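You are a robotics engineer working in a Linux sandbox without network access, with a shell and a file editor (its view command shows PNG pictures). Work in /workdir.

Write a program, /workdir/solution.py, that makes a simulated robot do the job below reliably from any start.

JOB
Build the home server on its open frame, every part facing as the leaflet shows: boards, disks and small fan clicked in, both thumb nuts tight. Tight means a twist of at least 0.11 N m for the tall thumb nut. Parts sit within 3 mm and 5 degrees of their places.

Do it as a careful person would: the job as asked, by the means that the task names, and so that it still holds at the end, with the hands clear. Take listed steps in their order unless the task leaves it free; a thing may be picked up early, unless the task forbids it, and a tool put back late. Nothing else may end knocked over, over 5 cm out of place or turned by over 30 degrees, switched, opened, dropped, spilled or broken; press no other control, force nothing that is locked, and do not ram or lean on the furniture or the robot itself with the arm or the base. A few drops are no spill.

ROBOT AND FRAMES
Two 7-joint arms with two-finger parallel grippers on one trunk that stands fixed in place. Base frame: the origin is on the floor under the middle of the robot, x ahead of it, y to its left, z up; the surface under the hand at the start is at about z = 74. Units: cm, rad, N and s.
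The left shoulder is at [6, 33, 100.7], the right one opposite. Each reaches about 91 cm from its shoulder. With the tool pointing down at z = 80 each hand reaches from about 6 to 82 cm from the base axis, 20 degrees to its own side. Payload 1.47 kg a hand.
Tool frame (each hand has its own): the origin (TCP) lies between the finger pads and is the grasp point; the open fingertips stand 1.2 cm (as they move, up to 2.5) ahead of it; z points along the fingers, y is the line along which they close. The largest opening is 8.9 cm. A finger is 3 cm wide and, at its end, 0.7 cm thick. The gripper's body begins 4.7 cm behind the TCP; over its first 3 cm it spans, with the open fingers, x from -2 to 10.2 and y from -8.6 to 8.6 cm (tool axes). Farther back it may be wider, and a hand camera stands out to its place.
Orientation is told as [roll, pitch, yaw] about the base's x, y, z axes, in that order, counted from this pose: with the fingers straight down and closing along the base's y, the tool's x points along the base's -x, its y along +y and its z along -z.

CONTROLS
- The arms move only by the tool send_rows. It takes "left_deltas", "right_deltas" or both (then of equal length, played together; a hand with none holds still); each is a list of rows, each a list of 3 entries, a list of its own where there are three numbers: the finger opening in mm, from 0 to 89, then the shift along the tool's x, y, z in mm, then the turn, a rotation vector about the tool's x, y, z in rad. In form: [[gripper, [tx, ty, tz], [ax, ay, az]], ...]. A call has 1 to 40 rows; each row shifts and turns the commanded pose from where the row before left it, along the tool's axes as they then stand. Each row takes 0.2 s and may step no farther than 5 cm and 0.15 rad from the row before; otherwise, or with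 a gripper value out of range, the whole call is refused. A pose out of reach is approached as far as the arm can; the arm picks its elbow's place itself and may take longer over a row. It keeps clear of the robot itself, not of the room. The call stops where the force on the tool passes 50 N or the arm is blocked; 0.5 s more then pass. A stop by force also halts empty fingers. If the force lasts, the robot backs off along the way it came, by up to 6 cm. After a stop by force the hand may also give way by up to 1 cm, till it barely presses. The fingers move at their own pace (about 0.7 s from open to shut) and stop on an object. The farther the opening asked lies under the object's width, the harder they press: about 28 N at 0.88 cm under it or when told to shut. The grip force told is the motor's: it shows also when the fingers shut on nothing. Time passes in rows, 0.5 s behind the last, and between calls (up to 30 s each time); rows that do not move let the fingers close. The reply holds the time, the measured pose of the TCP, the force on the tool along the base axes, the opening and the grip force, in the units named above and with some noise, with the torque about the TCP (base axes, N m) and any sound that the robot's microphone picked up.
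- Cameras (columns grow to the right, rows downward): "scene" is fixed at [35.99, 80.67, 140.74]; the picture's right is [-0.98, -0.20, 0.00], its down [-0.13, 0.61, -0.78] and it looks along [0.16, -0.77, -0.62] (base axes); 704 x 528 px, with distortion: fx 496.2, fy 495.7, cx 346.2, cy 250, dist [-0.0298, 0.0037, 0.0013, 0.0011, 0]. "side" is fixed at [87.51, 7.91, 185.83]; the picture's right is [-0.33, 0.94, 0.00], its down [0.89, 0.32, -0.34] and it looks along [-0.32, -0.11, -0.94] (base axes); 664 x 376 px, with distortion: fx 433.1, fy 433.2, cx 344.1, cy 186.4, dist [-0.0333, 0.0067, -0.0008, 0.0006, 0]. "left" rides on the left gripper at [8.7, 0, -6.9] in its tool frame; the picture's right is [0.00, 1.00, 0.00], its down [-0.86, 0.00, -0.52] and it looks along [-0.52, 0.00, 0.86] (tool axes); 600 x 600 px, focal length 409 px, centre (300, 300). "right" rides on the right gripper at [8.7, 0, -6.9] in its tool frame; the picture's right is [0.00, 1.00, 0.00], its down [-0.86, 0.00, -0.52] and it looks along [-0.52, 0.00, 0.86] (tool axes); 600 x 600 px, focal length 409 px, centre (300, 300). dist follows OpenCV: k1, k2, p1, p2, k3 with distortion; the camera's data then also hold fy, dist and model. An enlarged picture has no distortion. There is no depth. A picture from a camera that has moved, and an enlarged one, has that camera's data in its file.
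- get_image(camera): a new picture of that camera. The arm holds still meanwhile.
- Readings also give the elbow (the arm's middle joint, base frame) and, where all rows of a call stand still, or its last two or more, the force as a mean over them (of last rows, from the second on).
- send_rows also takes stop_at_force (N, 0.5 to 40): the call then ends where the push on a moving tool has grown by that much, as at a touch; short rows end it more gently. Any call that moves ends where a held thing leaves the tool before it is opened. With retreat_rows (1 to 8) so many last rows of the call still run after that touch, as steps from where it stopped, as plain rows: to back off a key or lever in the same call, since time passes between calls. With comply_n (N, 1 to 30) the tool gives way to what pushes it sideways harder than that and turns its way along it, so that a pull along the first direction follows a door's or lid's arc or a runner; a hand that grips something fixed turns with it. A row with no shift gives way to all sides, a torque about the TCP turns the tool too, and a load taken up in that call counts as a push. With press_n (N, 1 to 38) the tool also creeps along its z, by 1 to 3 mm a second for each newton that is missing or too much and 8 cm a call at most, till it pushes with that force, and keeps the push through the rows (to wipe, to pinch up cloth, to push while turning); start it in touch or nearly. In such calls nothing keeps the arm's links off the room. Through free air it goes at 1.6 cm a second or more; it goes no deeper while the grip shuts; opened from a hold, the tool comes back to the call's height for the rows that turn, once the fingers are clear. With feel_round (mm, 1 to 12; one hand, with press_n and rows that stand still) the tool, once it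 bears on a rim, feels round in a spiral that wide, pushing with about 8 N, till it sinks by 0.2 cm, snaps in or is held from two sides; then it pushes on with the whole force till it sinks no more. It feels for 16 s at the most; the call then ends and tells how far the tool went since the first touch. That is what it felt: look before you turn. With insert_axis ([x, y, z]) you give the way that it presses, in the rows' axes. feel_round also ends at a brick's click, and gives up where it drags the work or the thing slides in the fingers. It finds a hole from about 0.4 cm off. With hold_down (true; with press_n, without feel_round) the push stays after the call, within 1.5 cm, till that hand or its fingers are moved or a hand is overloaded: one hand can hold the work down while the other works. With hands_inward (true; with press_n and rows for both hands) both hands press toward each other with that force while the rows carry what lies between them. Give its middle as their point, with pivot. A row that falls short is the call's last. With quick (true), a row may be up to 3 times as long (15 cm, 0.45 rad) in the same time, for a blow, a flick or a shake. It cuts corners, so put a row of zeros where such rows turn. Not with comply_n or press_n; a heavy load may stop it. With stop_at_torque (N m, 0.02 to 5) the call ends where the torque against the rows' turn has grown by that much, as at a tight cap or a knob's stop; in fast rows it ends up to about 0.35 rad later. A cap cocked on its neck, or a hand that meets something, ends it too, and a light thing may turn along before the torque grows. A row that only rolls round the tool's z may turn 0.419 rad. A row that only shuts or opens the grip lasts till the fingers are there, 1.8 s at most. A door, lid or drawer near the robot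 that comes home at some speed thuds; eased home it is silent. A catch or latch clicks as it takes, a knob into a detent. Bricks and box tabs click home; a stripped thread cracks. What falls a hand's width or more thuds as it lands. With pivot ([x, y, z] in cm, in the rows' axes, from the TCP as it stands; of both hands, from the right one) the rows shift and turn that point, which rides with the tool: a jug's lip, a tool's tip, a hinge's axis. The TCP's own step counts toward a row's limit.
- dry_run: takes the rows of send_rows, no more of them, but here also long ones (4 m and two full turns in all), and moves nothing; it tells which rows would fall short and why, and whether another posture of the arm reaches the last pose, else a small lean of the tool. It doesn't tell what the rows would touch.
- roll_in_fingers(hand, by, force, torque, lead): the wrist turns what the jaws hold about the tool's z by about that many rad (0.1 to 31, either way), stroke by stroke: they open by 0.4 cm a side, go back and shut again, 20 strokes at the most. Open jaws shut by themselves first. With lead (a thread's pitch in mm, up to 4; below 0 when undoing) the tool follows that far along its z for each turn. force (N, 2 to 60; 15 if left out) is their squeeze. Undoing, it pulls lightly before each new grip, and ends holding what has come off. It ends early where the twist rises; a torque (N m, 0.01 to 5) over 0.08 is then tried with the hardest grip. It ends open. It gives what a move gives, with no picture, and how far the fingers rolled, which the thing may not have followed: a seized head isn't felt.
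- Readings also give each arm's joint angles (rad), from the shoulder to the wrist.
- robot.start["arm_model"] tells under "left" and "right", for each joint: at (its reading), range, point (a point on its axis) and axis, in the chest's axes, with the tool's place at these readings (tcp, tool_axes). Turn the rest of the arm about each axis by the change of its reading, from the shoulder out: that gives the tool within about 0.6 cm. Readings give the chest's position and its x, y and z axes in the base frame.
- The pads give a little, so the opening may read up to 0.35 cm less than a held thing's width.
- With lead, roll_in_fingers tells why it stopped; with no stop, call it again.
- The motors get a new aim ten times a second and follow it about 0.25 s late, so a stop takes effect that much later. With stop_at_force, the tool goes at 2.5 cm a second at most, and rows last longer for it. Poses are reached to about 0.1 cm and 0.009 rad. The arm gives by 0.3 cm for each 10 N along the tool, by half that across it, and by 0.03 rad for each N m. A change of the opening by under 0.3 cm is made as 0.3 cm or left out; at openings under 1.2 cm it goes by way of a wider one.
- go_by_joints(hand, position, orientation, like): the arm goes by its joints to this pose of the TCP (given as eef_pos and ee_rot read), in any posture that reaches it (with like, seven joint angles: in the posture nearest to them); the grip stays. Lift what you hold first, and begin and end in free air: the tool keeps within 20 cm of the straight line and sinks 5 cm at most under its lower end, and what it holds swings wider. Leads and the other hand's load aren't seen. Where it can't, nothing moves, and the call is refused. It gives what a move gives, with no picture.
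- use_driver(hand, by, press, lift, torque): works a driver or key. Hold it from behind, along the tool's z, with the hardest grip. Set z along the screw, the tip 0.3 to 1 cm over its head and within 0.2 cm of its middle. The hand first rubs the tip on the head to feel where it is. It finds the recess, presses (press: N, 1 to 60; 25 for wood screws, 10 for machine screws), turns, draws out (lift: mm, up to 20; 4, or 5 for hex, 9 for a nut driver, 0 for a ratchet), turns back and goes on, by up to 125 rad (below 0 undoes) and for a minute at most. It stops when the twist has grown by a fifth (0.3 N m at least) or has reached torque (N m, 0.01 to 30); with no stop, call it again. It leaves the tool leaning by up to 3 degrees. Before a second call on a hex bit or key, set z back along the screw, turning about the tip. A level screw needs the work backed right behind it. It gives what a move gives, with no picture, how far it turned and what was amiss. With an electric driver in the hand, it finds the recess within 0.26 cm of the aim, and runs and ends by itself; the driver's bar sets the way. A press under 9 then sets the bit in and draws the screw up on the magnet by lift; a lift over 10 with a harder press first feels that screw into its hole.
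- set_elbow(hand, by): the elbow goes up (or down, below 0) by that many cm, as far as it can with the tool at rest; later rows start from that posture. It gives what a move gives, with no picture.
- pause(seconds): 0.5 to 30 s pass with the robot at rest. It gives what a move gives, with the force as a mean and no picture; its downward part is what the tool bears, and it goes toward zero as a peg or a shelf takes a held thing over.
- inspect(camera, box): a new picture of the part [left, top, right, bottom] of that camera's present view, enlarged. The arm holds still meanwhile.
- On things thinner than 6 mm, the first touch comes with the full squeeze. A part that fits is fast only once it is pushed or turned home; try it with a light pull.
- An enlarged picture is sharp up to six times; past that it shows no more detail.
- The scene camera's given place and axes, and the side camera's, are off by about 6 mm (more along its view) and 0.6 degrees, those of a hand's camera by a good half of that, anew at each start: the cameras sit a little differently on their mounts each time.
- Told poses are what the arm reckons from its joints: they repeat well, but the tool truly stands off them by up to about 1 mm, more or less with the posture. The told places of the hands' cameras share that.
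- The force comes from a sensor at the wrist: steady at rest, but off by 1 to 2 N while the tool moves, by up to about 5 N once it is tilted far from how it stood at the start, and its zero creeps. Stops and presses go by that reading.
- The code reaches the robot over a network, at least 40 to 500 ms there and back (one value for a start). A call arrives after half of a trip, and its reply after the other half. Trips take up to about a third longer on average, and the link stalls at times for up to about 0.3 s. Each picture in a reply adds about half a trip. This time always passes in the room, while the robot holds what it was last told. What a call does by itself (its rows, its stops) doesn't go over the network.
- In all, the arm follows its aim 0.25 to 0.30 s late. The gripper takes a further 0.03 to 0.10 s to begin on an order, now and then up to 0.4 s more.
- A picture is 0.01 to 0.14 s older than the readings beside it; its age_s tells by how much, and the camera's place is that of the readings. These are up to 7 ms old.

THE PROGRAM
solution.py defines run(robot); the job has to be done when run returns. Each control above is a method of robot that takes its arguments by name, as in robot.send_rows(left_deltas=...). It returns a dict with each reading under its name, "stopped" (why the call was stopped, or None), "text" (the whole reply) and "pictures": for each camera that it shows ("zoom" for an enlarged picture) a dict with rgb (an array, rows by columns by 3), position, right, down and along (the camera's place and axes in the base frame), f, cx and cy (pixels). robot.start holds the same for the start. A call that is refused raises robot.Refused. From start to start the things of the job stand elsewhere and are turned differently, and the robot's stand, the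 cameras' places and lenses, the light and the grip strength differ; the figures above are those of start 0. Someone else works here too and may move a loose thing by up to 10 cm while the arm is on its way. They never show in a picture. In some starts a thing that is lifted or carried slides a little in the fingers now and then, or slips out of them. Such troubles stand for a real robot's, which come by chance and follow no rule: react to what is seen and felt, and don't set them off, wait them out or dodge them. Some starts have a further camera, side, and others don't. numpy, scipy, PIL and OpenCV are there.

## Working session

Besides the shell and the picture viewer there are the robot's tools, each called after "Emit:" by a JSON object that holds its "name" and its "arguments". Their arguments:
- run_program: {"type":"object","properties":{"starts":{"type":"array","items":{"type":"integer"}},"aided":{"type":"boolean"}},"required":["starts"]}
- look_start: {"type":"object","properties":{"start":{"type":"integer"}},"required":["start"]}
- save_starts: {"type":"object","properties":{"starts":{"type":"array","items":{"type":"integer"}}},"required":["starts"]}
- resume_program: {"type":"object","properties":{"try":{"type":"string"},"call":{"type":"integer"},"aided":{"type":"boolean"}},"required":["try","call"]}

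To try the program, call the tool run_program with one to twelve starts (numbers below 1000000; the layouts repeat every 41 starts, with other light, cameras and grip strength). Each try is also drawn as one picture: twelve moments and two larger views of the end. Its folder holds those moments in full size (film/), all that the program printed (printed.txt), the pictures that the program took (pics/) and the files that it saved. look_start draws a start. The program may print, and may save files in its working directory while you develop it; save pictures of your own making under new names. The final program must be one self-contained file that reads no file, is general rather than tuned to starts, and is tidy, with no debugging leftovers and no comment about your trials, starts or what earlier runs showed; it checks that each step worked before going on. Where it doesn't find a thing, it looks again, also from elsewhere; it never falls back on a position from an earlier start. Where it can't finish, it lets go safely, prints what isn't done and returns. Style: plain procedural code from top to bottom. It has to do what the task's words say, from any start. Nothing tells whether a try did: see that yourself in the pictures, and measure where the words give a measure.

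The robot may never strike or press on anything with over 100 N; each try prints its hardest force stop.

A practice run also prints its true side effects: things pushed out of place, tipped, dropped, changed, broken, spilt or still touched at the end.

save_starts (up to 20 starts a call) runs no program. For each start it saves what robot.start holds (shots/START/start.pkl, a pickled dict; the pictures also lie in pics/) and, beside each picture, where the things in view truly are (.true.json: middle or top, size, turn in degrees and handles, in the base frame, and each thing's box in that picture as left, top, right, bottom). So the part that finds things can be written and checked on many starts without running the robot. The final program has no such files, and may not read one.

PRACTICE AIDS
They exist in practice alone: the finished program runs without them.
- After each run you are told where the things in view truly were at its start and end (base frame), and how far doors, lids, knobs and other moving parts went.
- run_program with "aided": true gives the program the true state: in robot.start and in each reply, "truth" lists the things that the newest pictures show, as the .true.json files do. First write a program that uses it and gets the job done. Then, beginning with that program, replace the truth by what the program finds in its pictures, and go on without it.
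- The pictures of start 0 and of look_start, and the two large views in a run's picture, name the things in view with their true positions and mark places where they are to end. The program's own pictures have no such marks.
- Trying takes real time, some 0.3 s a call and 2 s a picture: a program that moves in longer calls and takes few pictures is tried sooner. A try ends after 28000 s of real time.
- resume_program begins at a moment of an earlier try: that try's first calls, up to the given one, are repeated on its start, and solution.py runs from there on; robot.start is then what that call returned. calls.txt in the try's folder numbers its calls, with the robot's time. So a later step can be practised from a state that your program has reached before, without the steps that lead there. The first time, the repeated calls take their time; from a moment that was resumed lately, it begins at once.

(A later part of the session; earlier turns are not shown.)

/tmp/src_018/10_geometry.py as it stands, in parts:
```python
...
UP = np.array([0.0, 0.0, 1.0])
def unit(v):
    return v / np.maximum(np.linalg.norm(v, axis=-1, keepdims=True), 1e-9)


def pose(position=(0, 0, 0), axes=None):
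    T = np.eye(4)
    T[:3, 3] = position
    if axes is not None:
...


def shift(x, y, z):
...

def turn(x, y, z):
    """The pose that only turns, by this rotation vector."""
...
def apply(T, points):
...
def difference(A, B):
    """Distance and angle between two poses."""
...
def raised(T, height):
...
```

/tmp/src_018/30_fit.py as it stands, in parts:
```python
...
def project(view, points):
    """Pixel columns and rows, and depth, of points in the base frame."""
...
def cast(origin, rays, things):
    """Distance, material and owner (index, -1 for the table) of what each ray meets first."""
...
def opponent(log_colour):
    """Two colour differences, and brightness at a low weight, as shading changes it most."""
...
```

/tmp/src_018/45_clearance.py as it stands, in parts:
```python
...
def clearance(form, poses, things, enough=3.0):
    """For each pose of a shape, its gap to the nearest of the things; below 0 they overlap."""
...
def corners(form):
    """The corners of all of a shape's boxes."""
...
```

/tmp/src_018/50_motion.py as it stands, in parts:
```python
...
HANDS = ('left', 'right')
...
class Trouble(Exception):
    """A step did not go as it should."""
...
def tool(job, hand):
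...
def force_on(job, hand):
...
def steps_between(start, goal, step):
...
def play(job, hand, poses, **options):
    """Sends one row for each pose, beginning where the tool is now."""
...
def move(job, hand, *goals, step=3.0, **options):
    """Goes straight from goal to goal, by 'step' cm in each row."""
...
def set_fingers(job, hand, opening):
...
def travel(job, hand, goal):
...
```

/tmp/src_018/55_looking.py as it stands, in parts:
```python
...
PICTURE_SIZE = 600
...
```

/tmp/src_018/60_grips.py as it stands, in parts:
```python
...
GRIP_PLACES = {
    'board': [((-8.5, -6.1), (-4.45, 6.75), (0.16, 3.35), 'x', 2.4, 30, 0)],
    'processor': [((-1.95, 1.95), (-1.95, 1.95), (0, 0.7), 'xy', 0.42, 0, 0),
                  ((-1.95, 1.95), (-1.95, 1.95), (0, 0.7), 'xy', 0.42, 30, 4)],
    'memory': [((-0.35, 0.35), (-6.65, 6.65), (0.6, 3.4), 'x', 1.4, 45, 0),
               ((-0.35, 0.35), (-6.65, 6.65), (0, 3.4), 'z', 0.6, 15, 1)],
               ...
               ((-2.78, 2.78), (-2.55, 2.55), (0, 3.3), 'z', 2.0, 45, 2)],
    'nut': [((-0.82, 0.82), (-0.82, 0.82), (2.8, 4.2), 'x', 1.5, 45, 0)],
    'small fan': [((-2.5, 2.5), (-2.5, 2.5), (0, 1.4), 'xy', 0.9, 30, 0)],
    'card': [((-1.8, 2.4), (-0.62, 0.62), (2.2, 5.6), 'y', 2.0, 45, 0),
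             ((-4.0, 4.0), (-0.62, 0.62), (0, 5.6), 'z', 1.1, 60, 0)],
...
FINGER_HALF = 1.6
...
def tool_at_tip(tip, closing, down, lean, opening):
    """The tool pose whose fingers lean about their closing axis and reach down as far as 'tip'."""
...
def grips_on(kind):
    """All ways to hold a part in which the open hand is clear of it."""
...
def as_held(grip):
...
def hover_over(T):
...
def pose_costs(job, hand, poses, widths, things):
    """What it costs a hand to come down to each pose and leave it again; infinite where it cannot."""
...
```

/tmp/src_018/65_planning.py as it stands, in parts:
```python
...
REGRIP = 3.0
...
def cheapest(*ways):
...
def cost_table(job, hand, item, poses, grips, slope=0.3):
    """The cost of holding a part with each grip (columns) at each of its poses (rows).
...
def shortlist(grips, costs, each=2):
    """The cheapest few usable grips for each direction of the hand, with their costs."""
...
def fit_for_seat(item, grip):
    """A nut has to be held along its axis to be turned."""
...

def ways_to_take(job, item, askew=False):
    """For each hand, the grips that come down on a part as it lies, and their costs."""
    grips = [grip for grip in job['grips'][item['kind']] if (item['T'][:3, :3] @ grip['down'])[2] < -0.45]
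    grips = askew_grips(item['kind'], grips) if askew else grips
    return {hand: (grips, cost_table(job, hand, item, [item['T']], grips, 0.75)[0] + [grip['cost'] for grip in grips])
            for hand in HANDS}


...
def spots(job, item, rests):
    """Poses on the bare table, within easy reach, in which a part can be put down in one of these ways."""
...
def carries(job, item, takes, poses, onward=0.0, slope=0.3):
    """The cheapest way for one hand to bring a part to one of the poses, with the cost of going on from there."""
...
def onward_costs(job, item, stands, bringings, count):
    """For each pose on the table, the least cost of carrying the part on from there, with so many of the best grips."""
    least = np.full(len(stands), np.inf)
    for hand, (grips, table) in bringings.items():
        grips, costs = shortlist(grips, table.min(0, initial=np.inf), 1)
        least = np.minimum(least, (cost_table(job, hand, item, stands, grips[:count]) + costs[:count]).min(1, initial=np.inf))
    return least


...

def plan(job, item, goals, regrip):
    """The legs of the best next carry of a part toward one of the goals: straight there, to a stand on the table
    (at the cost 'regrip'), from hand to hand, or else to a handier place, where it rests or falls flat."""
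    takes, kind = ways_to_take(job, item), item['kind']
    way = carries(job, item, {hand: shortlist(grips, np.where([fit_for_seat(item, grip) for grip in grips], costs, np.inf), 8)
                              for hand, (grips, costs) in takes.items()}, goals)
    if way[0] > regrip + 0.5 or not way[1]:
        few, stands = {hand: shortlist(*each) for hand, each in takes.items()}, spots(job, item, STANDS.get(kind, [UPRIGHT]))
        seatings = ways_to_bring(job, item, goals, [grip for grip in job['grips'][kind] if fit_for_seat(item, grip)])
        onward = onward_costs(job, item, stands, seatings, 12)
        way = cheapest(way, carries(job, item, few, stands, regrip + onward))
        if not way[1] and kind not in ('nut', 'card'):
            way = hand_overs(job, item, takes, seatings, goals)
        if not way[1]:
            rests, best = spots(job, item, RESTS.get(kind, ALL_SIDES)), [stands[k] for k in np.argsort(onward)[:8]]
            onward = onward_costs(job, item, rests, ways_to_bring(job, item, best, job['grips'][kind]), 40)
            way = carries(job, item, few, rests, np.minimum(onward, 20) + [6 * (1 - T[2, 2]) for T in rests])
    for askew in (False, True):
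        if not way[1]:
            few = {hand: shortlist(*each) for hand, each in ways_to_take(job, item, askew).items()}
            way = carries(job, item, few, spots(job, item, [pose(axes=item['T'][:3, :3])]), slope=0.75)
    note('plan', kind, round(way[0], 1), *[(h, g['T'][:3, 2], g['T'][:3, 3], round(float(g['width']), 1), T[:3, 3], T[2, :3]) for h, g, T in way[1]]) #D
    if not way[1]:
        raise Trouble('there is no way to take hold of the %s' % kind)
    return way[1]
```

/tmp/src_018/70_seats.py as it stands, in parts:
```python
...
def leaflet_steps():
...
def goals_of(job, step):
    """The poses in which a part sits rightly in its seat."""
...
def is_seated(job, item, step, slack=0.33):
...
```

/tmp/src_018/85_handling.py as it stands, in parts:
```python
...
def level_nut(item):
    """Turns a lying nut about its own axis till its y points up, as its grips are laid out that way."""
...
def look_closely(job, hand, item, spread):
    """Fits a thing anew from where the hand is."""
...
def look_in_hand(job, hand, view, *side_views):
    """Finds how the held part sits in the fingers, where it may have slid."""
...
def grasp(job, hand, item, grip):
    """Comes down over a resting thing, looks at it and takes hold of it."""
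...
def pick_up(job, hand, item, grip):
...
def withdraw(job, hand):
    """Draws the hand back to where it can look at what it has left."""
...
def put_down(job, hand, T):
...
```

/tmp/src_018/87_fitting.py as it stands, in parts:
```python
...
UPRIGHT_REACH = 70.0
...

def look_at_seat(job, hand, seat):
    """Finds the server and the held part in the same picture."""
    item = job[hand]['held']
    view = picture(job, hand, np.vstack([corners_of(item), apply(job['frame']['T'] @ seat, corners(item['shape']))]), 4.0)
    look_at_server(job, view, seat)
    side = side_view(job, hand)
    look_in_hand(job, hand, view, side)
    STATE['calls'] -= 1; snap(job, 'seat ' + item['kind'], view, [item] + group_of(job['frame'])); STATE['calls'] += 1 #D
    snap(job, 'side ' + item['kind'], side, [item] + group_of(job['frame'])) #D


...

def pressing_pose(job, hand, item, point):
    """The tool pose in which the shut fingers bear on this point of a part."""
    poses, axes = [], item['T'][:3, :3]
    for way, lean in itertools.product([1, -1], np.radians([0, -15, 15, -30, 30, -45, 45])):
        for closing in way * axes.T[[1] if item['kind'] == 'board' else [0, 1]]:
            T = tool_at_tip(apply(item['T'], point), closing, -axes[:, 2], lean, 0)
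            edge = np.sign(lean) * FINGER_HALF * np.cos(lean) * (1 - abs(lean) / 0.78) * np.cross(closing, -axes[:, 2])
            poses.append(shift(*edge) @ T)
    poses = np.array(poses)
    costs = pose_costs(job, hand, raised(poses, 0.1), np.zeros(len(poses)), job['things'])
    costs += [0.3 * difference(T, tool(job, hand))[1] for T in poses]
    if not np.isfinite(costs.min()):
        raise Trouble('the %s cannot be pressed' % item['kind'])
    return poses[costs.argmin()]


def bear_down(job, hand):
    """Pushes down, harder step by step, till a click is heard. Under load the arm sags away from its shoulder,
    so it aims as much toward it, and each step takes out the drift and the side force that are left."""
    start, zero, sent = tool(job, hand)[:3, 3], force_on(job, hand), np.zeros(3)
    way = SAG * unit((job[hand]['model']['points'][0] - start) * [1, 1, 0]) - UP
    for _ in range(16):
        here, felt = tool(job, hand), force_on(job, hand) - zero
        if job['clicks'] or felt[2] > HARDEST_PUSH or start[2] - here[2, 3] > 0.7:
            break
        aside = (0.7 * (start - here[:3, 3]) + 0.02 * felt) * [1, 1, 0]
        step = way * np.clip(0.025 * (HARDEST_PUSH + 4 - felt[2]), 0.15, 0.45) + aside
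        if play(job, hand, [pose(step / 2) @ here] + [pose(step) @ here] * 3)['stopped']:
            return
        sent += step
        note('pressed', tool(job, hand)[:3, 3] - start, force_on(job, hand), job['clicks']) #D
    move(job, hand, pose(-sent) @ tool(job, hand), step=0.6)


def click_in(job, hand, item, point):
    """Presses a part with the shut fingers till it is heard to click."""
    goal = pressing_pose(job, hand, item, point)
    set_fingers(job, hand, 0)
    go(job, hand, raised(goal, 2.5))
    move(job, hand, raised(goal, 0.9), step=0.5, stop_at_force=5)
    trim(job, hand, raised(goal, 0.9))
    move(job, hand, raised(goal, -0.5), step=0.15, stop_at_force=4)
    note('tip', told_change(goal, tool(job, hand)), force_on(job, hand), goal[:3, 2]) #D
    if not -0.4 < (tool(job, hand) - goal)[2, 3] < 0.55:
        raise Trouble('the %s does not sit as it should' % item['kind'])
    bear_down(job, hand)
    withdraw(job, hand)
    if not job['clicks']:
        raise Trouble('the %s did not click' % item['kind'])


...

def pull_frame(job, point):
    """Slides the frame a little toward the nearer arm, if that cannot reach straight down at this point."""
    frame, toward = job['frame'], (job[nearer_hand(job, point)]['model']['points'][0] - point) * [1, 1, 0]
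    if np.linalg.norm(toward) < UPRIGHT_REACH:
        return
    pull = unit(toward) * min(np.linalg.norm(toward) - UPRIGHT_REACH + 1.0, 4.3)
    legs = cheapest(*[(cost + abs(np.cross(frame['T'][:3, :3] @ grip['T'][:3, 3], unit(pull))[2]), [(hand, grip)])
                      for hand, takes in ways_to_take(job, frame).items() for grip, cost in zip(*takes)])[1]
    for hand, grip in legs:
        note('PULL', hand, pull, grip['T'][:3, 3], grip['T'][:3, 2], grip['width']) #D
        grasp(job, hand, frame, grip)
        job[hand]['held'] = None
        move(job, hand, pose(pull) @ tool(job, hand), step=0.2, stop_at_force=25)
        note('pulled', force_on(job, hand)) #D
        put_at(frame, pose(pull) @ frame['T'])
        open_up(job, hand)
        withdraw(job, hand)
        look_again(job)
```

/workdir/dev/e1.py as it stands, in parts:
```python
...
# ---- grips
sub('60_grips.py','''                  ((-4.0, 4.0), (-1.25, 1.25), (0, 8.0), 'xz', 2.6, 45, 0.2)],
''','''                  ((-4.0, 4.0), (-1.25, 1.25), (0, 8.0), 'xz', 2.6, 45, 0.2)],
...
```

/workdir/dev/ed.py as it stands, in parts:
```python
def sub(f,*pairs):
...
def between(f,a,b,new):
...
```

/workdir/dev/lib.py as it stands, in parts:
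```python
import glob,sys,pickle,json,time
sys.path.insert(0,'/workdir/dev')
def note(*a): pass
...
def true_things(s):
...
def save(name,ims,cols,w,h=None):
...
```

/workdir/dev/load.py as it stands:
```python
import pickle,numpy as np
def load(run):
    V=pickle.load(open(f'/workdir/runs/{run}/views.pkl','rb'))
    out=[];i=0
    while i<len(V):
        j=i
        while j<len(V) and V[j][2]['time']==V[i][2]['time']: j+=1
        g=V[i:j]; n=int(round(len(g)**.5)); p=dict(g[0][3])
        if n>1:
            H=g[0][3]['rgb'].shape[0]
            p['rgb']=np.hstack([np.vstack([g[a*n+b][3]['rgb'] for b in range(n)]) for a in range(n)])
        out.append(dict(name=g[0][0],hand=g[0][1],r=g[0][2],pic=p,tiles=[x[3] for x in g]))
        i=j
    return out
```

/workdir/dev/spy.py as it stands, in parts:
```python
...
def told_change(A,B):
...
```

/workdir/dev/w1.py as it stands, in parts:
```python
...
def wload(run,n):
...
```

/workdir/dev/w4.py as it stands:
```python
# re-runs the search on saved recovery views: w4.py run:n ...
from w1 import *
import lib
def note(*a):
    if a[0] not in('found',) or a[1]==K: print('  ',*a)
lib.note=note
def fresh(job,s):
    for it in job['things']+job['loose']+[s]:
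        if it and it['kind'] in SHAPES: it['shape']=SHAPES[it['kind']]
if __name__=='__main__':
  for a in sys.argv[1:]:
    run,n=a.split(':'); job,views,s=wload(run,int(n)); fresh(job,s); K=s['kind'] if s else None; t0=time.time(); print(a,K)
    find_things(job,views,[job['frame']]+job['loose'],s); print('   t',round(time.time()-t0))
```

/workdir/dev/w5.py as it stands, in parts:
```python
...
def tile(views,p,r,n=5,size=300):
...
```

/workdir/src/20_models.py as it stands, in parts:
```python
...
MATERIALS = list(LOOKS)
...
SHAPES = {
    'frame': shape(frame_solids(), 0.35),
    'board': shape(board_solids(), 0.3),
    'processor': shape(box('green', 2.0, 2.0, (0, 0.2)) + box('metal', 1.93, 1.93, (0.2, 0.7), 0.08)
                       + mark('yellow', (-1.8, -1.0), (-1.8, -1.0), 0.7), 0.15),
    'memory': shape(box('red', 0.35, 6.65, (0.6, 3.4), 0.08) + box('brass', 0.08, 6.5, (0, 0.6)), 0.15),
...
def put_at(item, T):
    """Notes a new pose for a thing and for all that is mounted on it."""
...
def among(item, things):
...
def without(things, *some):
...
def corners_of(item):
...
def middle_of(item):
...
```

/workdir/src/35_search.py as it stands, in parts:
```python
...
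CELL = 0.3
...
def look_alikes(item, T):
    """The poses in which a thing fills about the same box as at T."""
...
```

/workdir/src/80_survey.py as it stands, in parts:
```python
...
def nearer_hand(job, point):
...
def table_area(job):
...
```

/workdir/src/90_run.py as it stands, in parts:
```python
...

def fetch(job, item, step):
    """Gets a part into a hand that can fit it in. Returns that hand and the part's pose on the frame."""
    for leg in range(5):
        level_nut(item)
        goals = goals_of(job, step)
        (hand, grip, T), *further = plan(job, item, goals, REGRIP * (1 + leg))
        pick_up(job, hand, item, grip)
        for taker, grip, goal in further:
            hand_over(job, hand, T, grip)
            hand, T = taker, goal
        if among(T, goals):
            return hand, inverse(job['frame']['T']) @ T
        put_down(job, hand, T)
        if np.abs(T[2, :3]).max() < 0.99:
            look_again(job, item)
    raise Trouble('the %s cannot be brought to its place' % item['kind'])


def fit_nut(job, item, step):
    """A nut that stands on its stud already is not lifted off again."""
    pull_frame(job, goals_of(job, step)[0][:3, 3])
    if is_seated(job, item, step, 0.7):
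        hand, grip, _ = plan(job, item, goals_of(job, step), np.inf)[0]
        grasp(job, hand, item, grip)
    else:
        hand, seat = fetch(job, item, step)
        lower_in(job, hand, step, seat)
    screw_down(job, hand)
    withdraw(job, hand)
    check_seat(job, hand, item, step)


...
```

View /workdir/view/a.png

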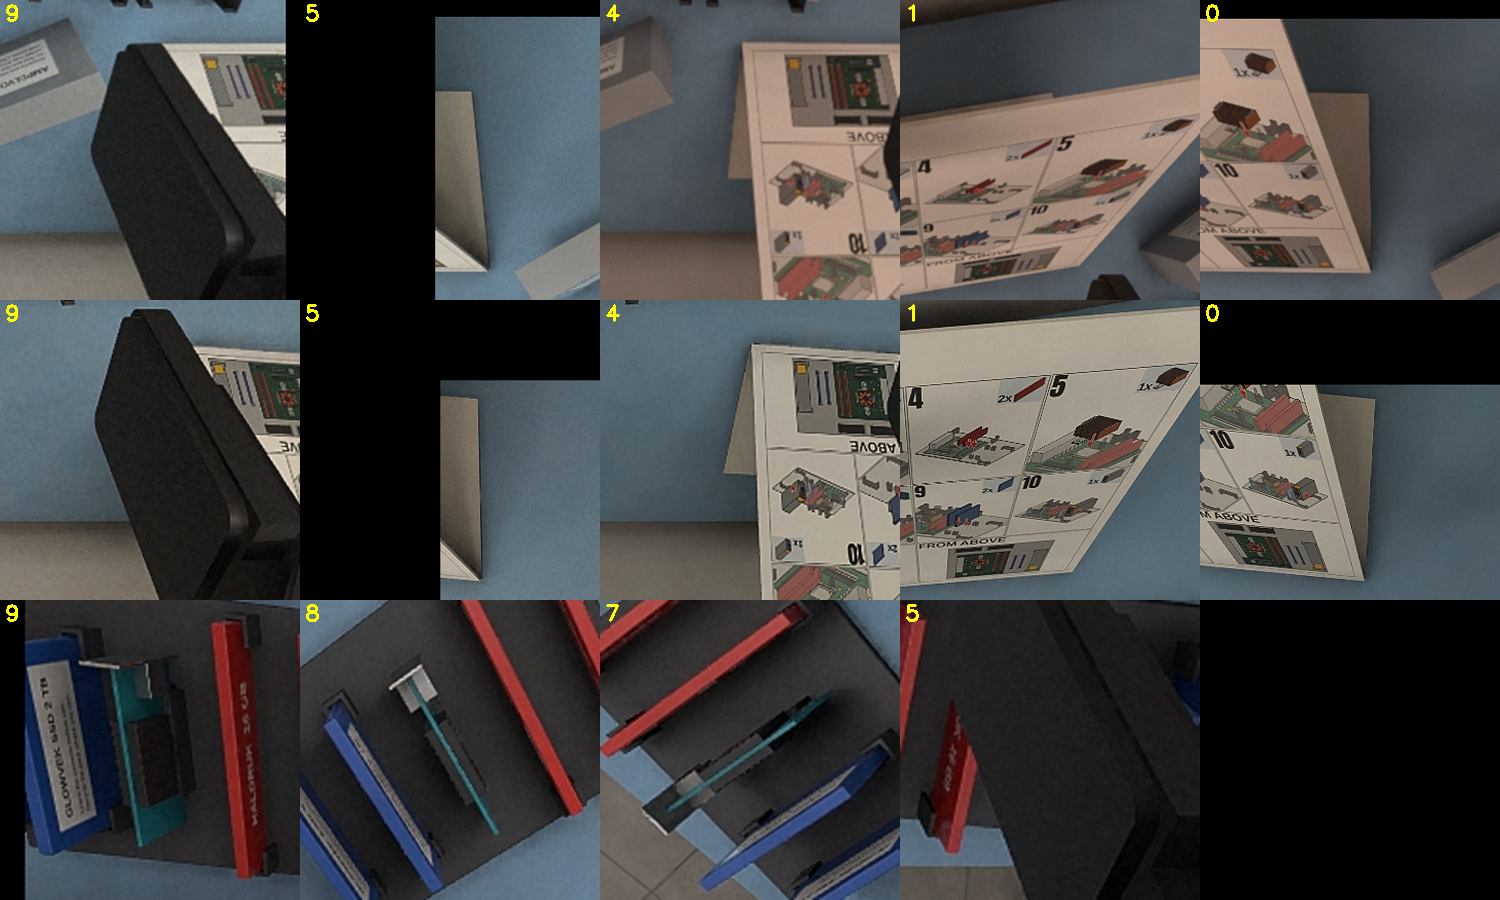

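```bash
cd /workdir && cat > /tmp/e.py <<'E'
import sys; sys.path.insert(0,'/workdir/dev')
from ed import *
sub('60_grips.py',"((-1.8, 2.4), (-0.62, 0.62), (2.2, 5.6), 'y', 2.0, 45, 0)","((-1.8, 2.4), (-0.62, 0.62), (2.2, 5.6), 'y', 2.0, 60, 0)")
sub('65_planning.py','''def ways_to_take(job, item, askew=False):
    """For each hand, the grips that come down on a part as it lies, and their costs."""
    grips = [grip for grip in job['grips'][item['kind']] if (item['T'][:3, :3] @ grip['down'])[2] < -0.45]
''','''def comes_down(grip, up):
    """Whether a grip comes from above on a part that has this side up."""
    return up @ grip['down'] < -0.45


def ways_to_take(job, item, askew=False):
    """For each hand, the grips that come down on a part as it lies, and their costs."""
    grips = [grip for grip in job['grips'][item['kind']] if comes_down(grip, item['T'][2, :3])]
''','''    least = np.full(len(stands), np.inf)
    for hand, (grips, table) in bringings.items():
        grips, costs = shortlist(grips, table.min(0, initial=np.inf), 1)
        least = np.minimum(least, (cost_table(job, hand, item, stands, grips[:count]) + costs[:count]).min(1, initial=np.inf))
    return least
''','''    least, stands = np.full(len(stands), np.inf), np.reshape(stands, (-1, 4, 4))
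    for up, (hand, (grips, table)) in itertools.product(np.unique(stands[:, 2, :3].round(), axis=0), bringings.items()):
        alike = stands[:, 2, :3] @ up > 0.9
        few, costs = shortlist(grips, np.where([comes_down(grip, up) for grip in grips], table.min(0, initial=np.inf), np.inf), 1)
        table = cost_table(job, hand, item, stands[alike], few[:count]) + costs[:count]
        least[alike] = np.minimum(least[alike], table.min(1, initial=np.inf))
    return least
''','''    if not way[1]:
        raise Trouble('there is no way to take hold of the %s' % kind)
    return way[1]
''','''    return way[1]
''','''or else to a handier place, where it rests or falls flat."""''','''or else to a handier place, where it rests or falls flat.
    There are no legs if the part cannot be gripped."""''',"['grips'][kind]), 40)","['grips'][kind]), 16)")

between('87_fitting.py','def pressing_pose(','def bear_down(','''def pressing_poses(point, closings):
    """Tool poses in which the shut fingers bear on a point from above, as they close along one of these lines."""
    poses = []
    for closing, way, lean in itertools.product(closings, [1, -1], np.radians([0, -15, 15, -30, 30, -45, 45])):
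        edge = np.sign(lean) * FINGER_HALF * np.cos(lean) * (1 - abs(lean) / 0.78) * np.cross(way * closing, -UP)
        poses.append(shift(*edge) @ tool_at_tip(point, way * closing, -UP, lean, 0))
    return np.array(poses)


''')
sub('87_fitting.py','''    goal = pressing_pose(job, hand, item, point)
''','''    poses = pressing_poses(apply(item['T'], point), item['T'][:3, [1] if item['kind'] == 'board' else [0, 1]].T)
    costs = pose_costs(job, hand, raised(poses, 0.1), np.zeros(len(poses)), job['things'])
    if not np.isfinite(costs.min()):
        raise Trouble('the %s cannot be pressed' % item['kind'])
    goal = poses[np.argmin(costs + [0.3 * difference(T, tool(job, hand))[1] for T in poses])]
''','''def look_at_seat(job, hand, seat):
''','''def check_facing(item, view):
    """A part with a yellow mark must not show it in another of the places where it could be."""
    form, eye = item['shape'], view['T'][:3, 3]

    def yellowness(T, spot):
        column, row = np.clip(project(view, apply(T, spot))[0], 3, PICTURE_SIZE - 4).astype(int)
        patch = view['log'][row - 3:row + 4, column - 3:column + 4].mean((0, 1))
        return opponent(patch)[1] * (unit(eye - apply(T, spot)) @ T[:3, 2] > 0.2)

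    for spot in ((form['low'] + form['high']) / 2)[form['material'] == MATERIALS.index('yellow')]:
        note('facing', round(yellowness(item['T'], spot), 2), np.round([yellowness(T, spot) for T in look_alikes(item, item['T'])], 2)) #D
        if max(yellowness(T, spot) for T in look_alikes(item, item['T'])) > max(yellowness(item['T'], spot), 0) + 0.45:
            raise Trouble('the %s faces the wrong way' % item['kind'])


def look_at_seat(job, hand, seat):
''','''    look_in_hand(job, hand, view, side)
''','''    look_in_hand(job, hand, view, side)
    check_facing(item, view)
''','''def pull_frame(job, point):''','''def drag_goals(job, item):
    """Shifts along which a part can slide, and what it would cost to grip it at the end of each."""
    others, (front, right, left) = without(job['things'], item), job['table']
    snug, found = min(clearance(item['shape'], raised(item['T'], 0.2), others)[0], 0) - 0.15, []
    for heading, length in itertools.product(np.radians(range(0, 360, 15)), (1.5, 3, 5, 8)):
        step = length * np.array([np.cos(heading), np.sin(heading), 0])
        x, y, _ = middle_of(item) + step
        gap = clearance(item['shape'], [pose(share * step + 0.2 * UP) @ item['T'] for share in (0.25, 0.5, 0.75, 1)], others).min()
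        if x > front + 4 and right + 4 < y < left - 4:
            found.append((step, 0.3 * length + 40 * max(snug - gap, 0)))
    steps, costs = zip(*sorted(found, key=lambda each: each[1])[:40])
    ends = [pose(step) @ item['T'] for step in steps]
    grips = [grip for grip in job['grips'][item['kind']] if comes_down(grip, item['T'][2, :3]) and grip['cost'] < 3]
    gripping = np.hstack([cost_table(job, hand, item, ends, grips, 0.75) for hand in HANDS]).min(1, initial=12)
    return steps, costs + gripping + np.random.uniform(0, 2, len(steps))


def drag_free(job, item):
    """Sets the shut fingers lightly on a part that cannot be gripped, and slides it to where there is more room."""
    middle, others, ways = middle_of(item), without(job['things'], item), []
    top = middle + UP * (20 - cast(middle + 20 * UP, -UP[None], [item])[0][0])
    poses = pressing_poses(top, [apply(turn(0, 0, angle), [1, 0, 0]) for angle in np.radians(range(0, 180, 30))])
    for hand, (step, cost) in itertools.product(HANDS, zip(*drag_goals(job, item))):
        costs = sum(pose_costs(job, hand, pose(share * step + 0.1 * UP) @ poses, np.zeros(len(poses)), others) for share in (0, 0.5, 1))
        ways.append((cost + costs.min() / 3, [(hand, poses[costs.argmin()], step)]))
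    for hand, goal, step in cheapest(*ways)[1]:
        note('DRAG', hand, top, step, goal[:3, 2], cheapest(*ways)[0]) #D
        travel(job, hand, hover_over(goal))
        look_closely(job, hand, item, [0.7, 0.7, 0.1, 0.015, 0.015, 0.12])
        goal = pose(middle_of(item) - middle) @ goal
        set_fingers(job, hand, 0)
        move(job, hand, raised(goal, 3.0), raised(goal, -0.5), step=0.2, stop_at_force=3)
        here = tool(job, hand)
        play(job, hand, [here] * 3 + steps_between(here, pose(step) @ here, 0.3), press_n=5, comply_n=9, insert_axis=list(-here[2, :3]))
        note('dragged', told_change(here, tool(job, hand)), force_on(job, hand)) #D
        put_at(item, pose((tool(job, hand) - here)[:3, 3] * [1, 1, 0]) @ item['T'])
        withdraw(job, hand)


def pull_frame(job, point):''')
sub('90_run.py','''        (hand, grip, T), *further = plan(job, item, goals, REGRIP * (1 + leg))
''','''        legs = plan(job, item, goals, REGRIP * (1 + leg))
        if not legs:
            drag_free(job, item)
            raise Trouble('there was no way to take hold of the %s' % item['kind'])
        (hand, grip, T), *further = legs
''','''    if is_seated(job, item, step, 0.7):
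        hand, grip, _ = plan(job, item, goals_of(job, step), np.inf)[0]
        grasp(job, hand, item, grip)
''','''    legs = plan(job, item, goals_of(job, step), np.inf) if is_seated(job, item, step, 0.7) else []
    if legs and fit_for_seat(item, legs[0][1]):
        hand, grip, _ = legs[0]
        grasp(job, hand, item, grip)
''')
E
python3 /tmp/e.py; cat > dev/p6.py <<'E'
# plans the whole job from the first checkpoint of earlier runs
from w4 import *
import lib; lib.note=lambda *a:0
def first(run):
    f=sorted(glob.glob(f'/workdir/runs/{run}/c[0-9]*.pkl'),key=lambda f:int(f.split('/c')[-1][:-4]))[0]
    job=pickle.load(open(f,'rb')); job['grips']=GR; fresh(job,None)
    for t in job['things']:
        if t['kind']=='leaflet': t['shape']=SHAPES['leaflet stand']
    return job
GR={k:grips_on(k) for k in GRIP_PLACES}
def route_of(job,item,step):
    out=''
    for leg in range(5):
        level_nut(item); goals=goals_of(job,step); legs=plan(job,item,goals,REGRIP*(1+leg))
        if not legs: return out+':FAIL'
        out+=':'
        for hand,grip,T in legs:
            l1=np.degrees(np.arccos(-(item['T']@grip['T'])[2,2]*.99999)); l2=np.degrees(np.arccos(-(T@as_held(grip)['T'])[2,2]*.99999))
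            out+=f"{hand[0].upper()}{'t' if grip.get('then') else ''}"+(f"{l1:.0f}/{l2:.0f}" if max(l1,l2)>3 else '')
            item['T']=T
        if among(T,goals): return out
    return out+':LONG'
if __name__=='__main__':
  for run in sys.argv[1:]:
    job=first(run); out=run.split('start')[1]; t0=time.time()
    for step in leaflet_steps():
        item=[w for w in job['loose'] if w['kind']==step['kind']][0]; job['loose']=without(job['loose'],item)
        if step['kind'] in('nut','card','power supply'): out+=' '+step['kind'][:3]+route_of(job,item,step)
        item['T']=goals_of(job,step)[0]
    print(out,round(time.time()-t0),flush=True)
E
export OMP_NUM_THREADS=1; cd runs; A=$(ls -d 017_start*); B=$(ls -d 018_start*); cd ..; (timeout 560 python3 dev/p6.py $A > /tmp/o1 2>&1 &  timeout 560 python3 dev/p6.py $B >/tmp/o2 2>&1; wait); cat /tmp/o1 /tmp/o2
```

```text
10 nut:R30/60:L nut:R45/45:L car:L48/45:R45/45 pow:Rt42/0 8
12 nut:L45/45:L nut:L45/45:L car:R34/60:R45/45 pow:L60/60 9
13 nut:R30/60:L nut:L:L30/60:L:L:L:LONG car:R5/0 pow:R 52
16 nut:L30/60:L nut:R30/60:L:L:L:L:LONG car:R34/60:R45/45 pow:R 73
18 nut:L30/30:L30/60:L nut:L30/60:L car:R12/15:R30/60:L45/45 pow:R45/45 23
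20 nut:L30/60:R nut:R30/60:L car:R pow:R15/15 8
23 nut:L30/60:L nut:L30/60:L car:R:R30/60:L45/45 pow:R30/30:R 17
3 nut:L45/45:L nut:L30/60:L car:R:R30/60:L45/45 pow:L15/15 15
4 nut:L30/60:L nut:L30/60:L car:L32/60:L45/45 pow:FAIL 14
5 nut:L30/60:L nut:L30/60:L car:R33/60:L45/45 pow:R15/15 8
7 nut:L30/60:L nut:L30/60:L car:R32/60:L45/45 pow:R 10
8 nut:R30/60:L nut:L:R30/60:R car:R9/0:R30/60:L45/45 pow:L 23
0 nut:L30/60:L nut:R46/46:R30/60:L car:R32/60:R45/45 pow:R15/15 17
1 nut:R30/60:L nut:L30/60:L car:R33/60:L45/45 pow:R 8
11 nut:L45/45:L nut:L30/60:L car:R48/45:L45/45 pow:R15/15 9
14 nut:L:R30/60:L nut:L30/60:L car:R33/60:L45/45 pow:R 16
15 nut:R30/60:L nut:L30/60:L car:R3/0:R30/60:L45/45 pow:R45/45 14
17 nut:R45/45:L nut:R30/60:R car:R3/0:L30/60:L60/30 pow:R 14
19 nut:L30/30:L30/60:L nut:FAIL car:R47/45:L45/45 pow:R 18
2 nut:L30/60:L nut:R45/45:L:L:L:L:LONG car:R33/60:R45/45 pow:R15/15 73
21 nut:R30/60:R nut:L30/60:L car:R18/15:R30/60:L45/45 pow:R 11
22 nut:R30/60:L nut:L45/45:L car:R32/60:R60/30 pow:R45/45 10
6 nut:L45/45:L nut:L45/45:L car:R12/15:R30/60:R45/45 pow:R 16
9 nut:L30/60:L nut:L:R30/60:L car:R13/15:R30/60:L45/45 pow:R 21
```

```bash
cd /workdir && cat > /tmp/a.py <<'E'
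import sys; sys.path.insert(0,'/workdir/dev')
from p6 import *
from w5 import tile
ims=[]
for run,kind,k in (('017_start4','power supply',0),('018_start19','nut',1)):
  for sh in ('leaflet stand','leaflet'):
    job=first(run)
    L=[t for t in job['things'] if t['kind']=='leaflet'][0]; L['shape']=SHAPES[sh]
    item=[w for w in job['loose'] if w['kind']==kind][k]; step=[s for s in leaflet_steps() if s['kind']==kind][k]
    level_nut(item); p=middle_of(item)
    print(run,sh,p,{h:np.sort(c)[:3] for h,(g,c) in ways_to_take(job,item).items()},route_of(job,item,step))
  n=int(sorted(glob.glob(f'runs/{run}/w[0-9]*.pkl'),key=lambda f:int(f.split('/w')[-1][:-4]))[0].split('/w')[-1][:-4])
  ims+=tile(wload(run,n)[1],p,16)
save('a',ims,5,300)
E
python3 /tmp/a.py; grep "plan power" runs/017_start4/log.txt
```

```text
017_start4 leaflet stand [ 87.682 -16.72   78.08 ] {'left': array([inf, inf, inf]), 'right': array([inf, inf, inf])} :FAIL
017_start4 leaflet [ 87.682 -16.72   78.08 ] {'left': array([inf, inf, inf]), 'right': array([inf, inf, inf])} :FAIL
018_start19 leaflet stand [75.621 27.67  74.82 ] {'left': array([inf, inf, inf]), 'right': array([inf, inf, inf])} :FAIL
018_start19 leaflet [75.621 27.67  74.82 ] {'left': array([inf, inf, inf]), 'right': array([inf, inf, inf])} :FAIL
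```

View /workdir/view/a.png

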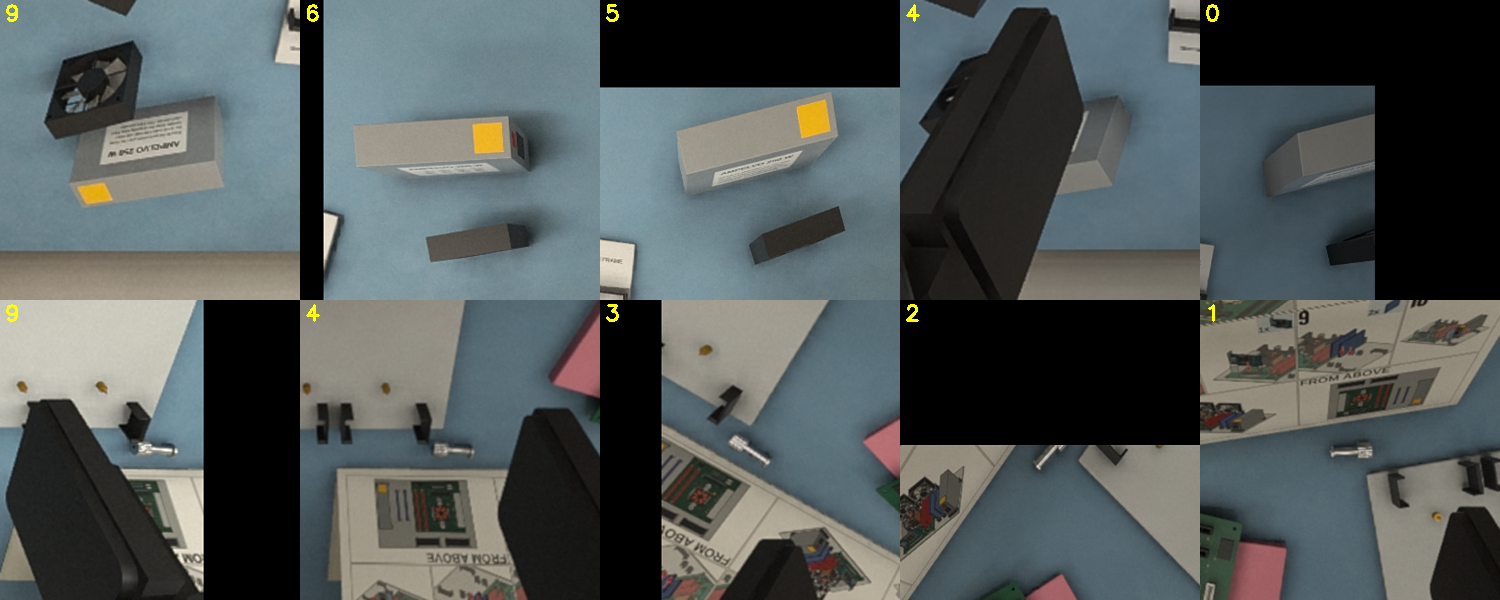

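```bash
cd /workdir && cat > /tmp/e.py <<'E'
import sys; sys.path.insert(0,'/workdir/dev')
from ed import *
sub('60_grips.py',"""    'nut': [((-0.82, 0.82), (-0.82, 0.82), (2.8, 4.2), 'x', 1.5, 45, 0)],
""","""    'nut': [((-0.82, 0.82), (-0.82, 0.82), (2.8, 4.2), 'x', 1.5, 45, 0),
            ((-0.82, 0.82), (-0.82, 0.82), (0, 4.2), 'z', 1.35, 60, 2)],
""")
sub('65_planning.py','''def plan(job, item, goals, regrip):''','''def way_aside(job, item, askew=False):
    """The cheapest way to put a part, with the same side up, in a handy place."""
    few = {hand: shortlist(*each) for hand, each in ways_to_take(job, item, askew).items()}
    return carries(job, item, few, spots(job, item, [pose(axes=item['T'][:3, :3])]), slope=0.75)


def plan(job, item, goals, regrip):''','''    for askew in (False, True):
        if not way[1]:
            few = {hand: shortlist(*each) for hand, each in ways_to_take(job, item, askew).items()}
            way = carries(job, item, few, spots(job, item, [pose(axes=item['T'][:3, :3])]), slope=0.75)
''','''    for askew in (False, True):
        way = way if way[1] else way_aside(job, item, askew)
''')
sub('90_run.py','''def fetch(job, item, step):''','''def part_in_the_way(job, item):
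    """A loose part that keeps the hands from this one and can be put aside, with the leg that does it."""
    parts = [each for each in without(job['loose'], item) if each['kind'] in GRIP_PLACES and among(each, job['things'])]
    for other in sorted(parts, key=lambda each: np.linalg.norm(middle_of(each) - middle_of(item)))[:4]:
        if way_aside(dict(job, things=without(job['things'], other)), item)[1]:
            level_nut(other)
            for leg in way_aside(job, other)[1]:
                return other, leg
    return None, None


def make_room(job, item):
    """For a part that cannot be gripped, puts aside what is in the way or else slides the part out."""
    other, leg = part_in_the_way(job, item)
    if not other:
        drag_free(job, item)
        raise Trouble('there was no way to take hold of the %s' % item['kind'])
    hand, grip, T = leg
    pick_up(job, hand, other, grip)
    put_down(job, hand, T)


def fetch(job, item, step):''','''            drag_free(job, item)
            raise Trouble('there was no way to take hold of the %s' % item['kind'])
        (hand''','''            make_room(job, item)
            continue
        (hand''',"for leg in range(5):","for leg in range(6):")
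sub('/workdir/dev/p6.py',"""        if not legs: return out+':FAIL'
""","""        if not legs:
            other,l=part_in_the_way(job,item)
            if other: other['T']=l[2]; out+=':aside(%s)'%other['kind']; continue
            return out+':FAIL'
""","range(5)","range(6)")
E
python3 /tmp/e.py; python3 /tmp/a.py; cat > dev/p7.py <<'E'
# whole job planned on shuffled layouts: p7.py seed count
from p6 import *
RUNS=[d.split('/')[-1] for d in sorted(glob.glob('/workdir/runs/01[78]_start*'))]
POOL={}
for r in RUNS:
    j=first(r)
    if not any(t['kind']=='leaflet' for t in j['things']): RUNS=[x for x in RUNS if x!=r]; continue
    for t in j['loose']: POOL.setdefault(t['kind'],[]).append((t['T'],j['table']))
def shuffled(seed):
    rng=np.random.default_rng(seed); job=first(RUNS[seed%len(RUNS)]); fr=job['table']
    if seed<len(RUNS): return job
    H=[t for t in job['loose'] if t['kind']=='holder'][0]
    movable=[t for t in job['loose'] if t['kind'] not in('holder','memory','disk','board','processor') and clearance(t['shape'],t['T'],[H])[0]>0.5]
    job['things']=without(job['things'],*movable); rows,cols=table_area(job)
    def paint(t,v):
        m=np.zeros(job['bare'].shape,np.uint8); cv2.fillConvexPoly(m,cv2.convexHull(np.int32((corners_of(t)[:,1::-1]-[cols[0],rows[0]])/CELL)),1)
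        job['bare'][cv2.dilate(m,np.ones((9,9) if v else (1,1)))>0]=v
    for t in movable: paint(t,True)
    room=cv2.distanceTransform(np.uint8(job['bare']),cv2.DIST_L2,5)*CELL
    for t in movable:
        for k in range(2000):
            T,tb=POOL[t['kind']][rng.integers(len(POOL[t['kind']]))]
            if t['kind']=='card' and T[2,2]>.5: continue
            p=apply(T,t['shape']['middle'])*[1,1,0]+[rng.uniform(-4,4),rng.uniform(-5,5),0]
            T=pose(p)@turn(0,0,rng.uniform(0,6.3))@shift(*-apply(T,t['shape']['middle'])*[1,1,0])@T
            c=((apply(T,corners(t['shape']))[:,:2]-[rows[0],cols[0]])/CELL).astype(int)
            if c.min()<0 or np.any(c>=room.shape) or room[tuple(c.T)].min()<1.5: continue
            if clearance(t['shape'],T,job['things'])[0]>1.8: t['T']=T; break
        job['things'].append(t); paint(t,False)
    return job
def whole(job):
    out=''
    for step in leaflet_steps():
        item=[w for w in job['loose'] if w['kind']==step['kind']][0]
        if step['kind']=='nut':
            point=goals_of(job,step)[0][:3,3]; toward=(job[nearer_hand(job,point)]['model']['points'][0]-point)*[1,1,0]
            if np.linalg.norm(toward)>UPRIGHT_REACH: put_at(job['frame'],pose(unit(toward)*min(np.linalg.norm(toward)-UPRIGHT_REACH+1,4.3))@job['frame']['T']); out+=' PULL'
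        p=middle_of(item); r=route_of(job,item,step)
        if 'FAIL' in r or 'LONG' in r or 'aside' in r or r.count(':')>3: out+=' %s%s@%.0f,%.0f'%(step['kind'],r,*p[:2])
        item['T']=goals_of(job,step)[0]; job['loose']=without(job['loose'],item); job['frame']['mounted'].append(item)
    return out
if __name__=='__main__':
    for seed in range(int(sys.argv[1]),int(sys.argv[2])):
        t0=time.time(); print(seed,RUNS[seed%len(RUNS)][4:],whole(shuffled(seed)),round(time.time()-t0),flush=True)
E
export OMP_NUM_THREADS=1; nohup python3 dev/p7.py 0 70 > /tmp/o1 2>&1 & 
cd /workdir; OMP_NUM_THREADS=1 nohup python3 dev/p7.py 70 140 > /tmp/o2 2>&1 &
sleep 400; cat /tmp/o1 /tmp/o2
```

```text
017_start4 leaflet stand [ 87.682 -16.72   78.08 ] {'left': array([inf, inf, inf]), 'right': array([inf, inf, inf])} :aside(large fan):Rt30/0
017_start4 leaflet [ 87.682 -16.72   78.08 ] {'left': array([inf, inf, inf]), 'right': array([inf, inf, inf])} :aside(large fan):Rt30/0
018_start19 leaflet stand [75.621 27.67  74.82 ] {'left': array([2.383, 2.383, 2.602]), 'right': array([inf, inf, inf])} :L15/15:R30/60:L
018_start19 leaflet [75.621 27.67  74.82 ] {'left': array([2.383, 2.383, 2.602]), 'right': array([inf, inf, inf])} :L15/15:R30/60:L
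0 start10  PULL 10
1 start12  9
2 start13  PULL 10
3 start16  PULL 6
4 start18  15
5 start20  7
6 start23  11
7 start3  12
8 start4  power supply:aside(large fan):Rt30/0@88,-17 13
9 start5  11
10 start7  10
11 start8  18
12 start1  7
13 start11  9
14 start14  17
15 start15  11
16 start19  14
17 start2  PULL 7
18 start21  11
19 start22  8
20 start6  13
21 start9  15
22 start10  PULL 16
23 start12  21
24 start13  PULL 6
25 start16  PULL 8
26 start18  13
27 start20  9
28 start23  9
29 start3  17
30 start4  16
31 start5  15
32 start7  14
70 start18  8
71 start20  power supply:aside(large fan):Rt42/0:L@91,-16 14
72 start23  card:FAIL@86,-37 9
73 start3  11
74 start4  8
75 start5  10
76 start7  10
77 start8  14
78 start1  7
79 start11  10
80 start14  12
81 start15  11
82 start19  10
83 start2  PULL nut:FAIL@51,-10 13
84 start21  16
85 start22  9
86 start6  16
87 start9  8
88 start10  PULL 11
89 start12  9
90 start13  PULL 4
91 start16  PULL 9
92 start18  9
93 start20  11
94 start23  power supply:FAIL@94,-29 14
95 start3  nut:FAIL@82,10 12
96 start4  card:FAIL@86,-43 12
97 start5  17
98 start7  14
99 start8  16
100 start1  14
101 start11  26
102 start14  card:aside(power supply):R26/30:R30/60:L45/45@86,-42 21
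```

```bash
cd /workdir; sleep 480; cat /tmp/o1 /tmp/o2 | grep ":" ; wc -l /tmp/o1 /tmp/o2; cat > /tmp/a.py <<'E'
import sys; sys.path.insert(0,'/workdir/dev')
from lib import *
R={}
for s in range(30):
    for t in true_things(s):
        p=middle_of(t); d=min(np.hypot(p[0]-6,p[1]-y) for y in(33,-33)); R.setdefault(t['kind'],[]).append(d)
for k,v in R.items(): print(k,np.sort(v)[::-1][:6].round(),np.sort(v)[:3].round())
E
python3 /tmp/a.py
```

```text
8 start4  power supply:aside(large fan):Rt30/0@88,-17 13
39 start2  PULL card:FAIL@75,-57 14
56 start1  card:FAIL@85,-42 12
61 start2  PULL card:FAIL@49,3 11
71 start20  power supply:aside(large fan):Rt42/0:L@91,-16 14
72 start23  card:FAIL@86,-37 9
83 start2  PULL nut:FAIL@51,-10 13
94 start23  power supply:FAIL@94,-29 14
95 start3  nut:FAIL@82,10 12
96 start4  card:FAIL@86,-43 12
102 start14  card:aside(power supply):R26/30:R30/60:L45/45@86,-42 21
111 start12  card:R26/26:R4/0:R45/45:R45/45@82,-41 27
116 start23  card:aside(power supply):R26/30:R30/60:R30/60@84,-39 16
122 start1  card:FAIL@79,-10 25
133 start12  card:FAIL@85,-43 10
136 start18  card:aside(disk):R32/60:R45/45@55,-43 12
139 start3  card:aside(large fan):R33/60:L45/45@70,-37 14
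  69 /tmp/o1
  70 /tmp/o2
 139 total
frame [71. 69. 69. 67. 66. 66.] [50. 51. 51.]
processor [53. 46. 46. 45. 44. 44.] [25. 27. 29.]
cooler [63. 51. 50. 47. 46. 45.] [26. 27. 30.]
large fan [85. 77. 76. 75. 75. 73.] [45. 46. 46.]
power supply [88. 86. 83. 82. 81. 80.] [42. 57. 58.]
board [69. 69. 68. 68. 68. 64.] [45. 48. 50.]
small fan [60. 58. 55. 54. 51. 50.] [27. 29. 30.]
nut [77. 76. 71. 70. 64. 60.] [25. 29. 30.]
memory [51. 50. 50. 50. 49. 49.] [32. 33. 33.]
disk [52. 50. 48. 48. 48. 48.] [30. 30. 31.]
card [79. 73. 69. 68. 68. 67.] [21. 33. 35.]
holder [50. 48. 47. 47. 47. 47.] [31. 32. 33.]
```

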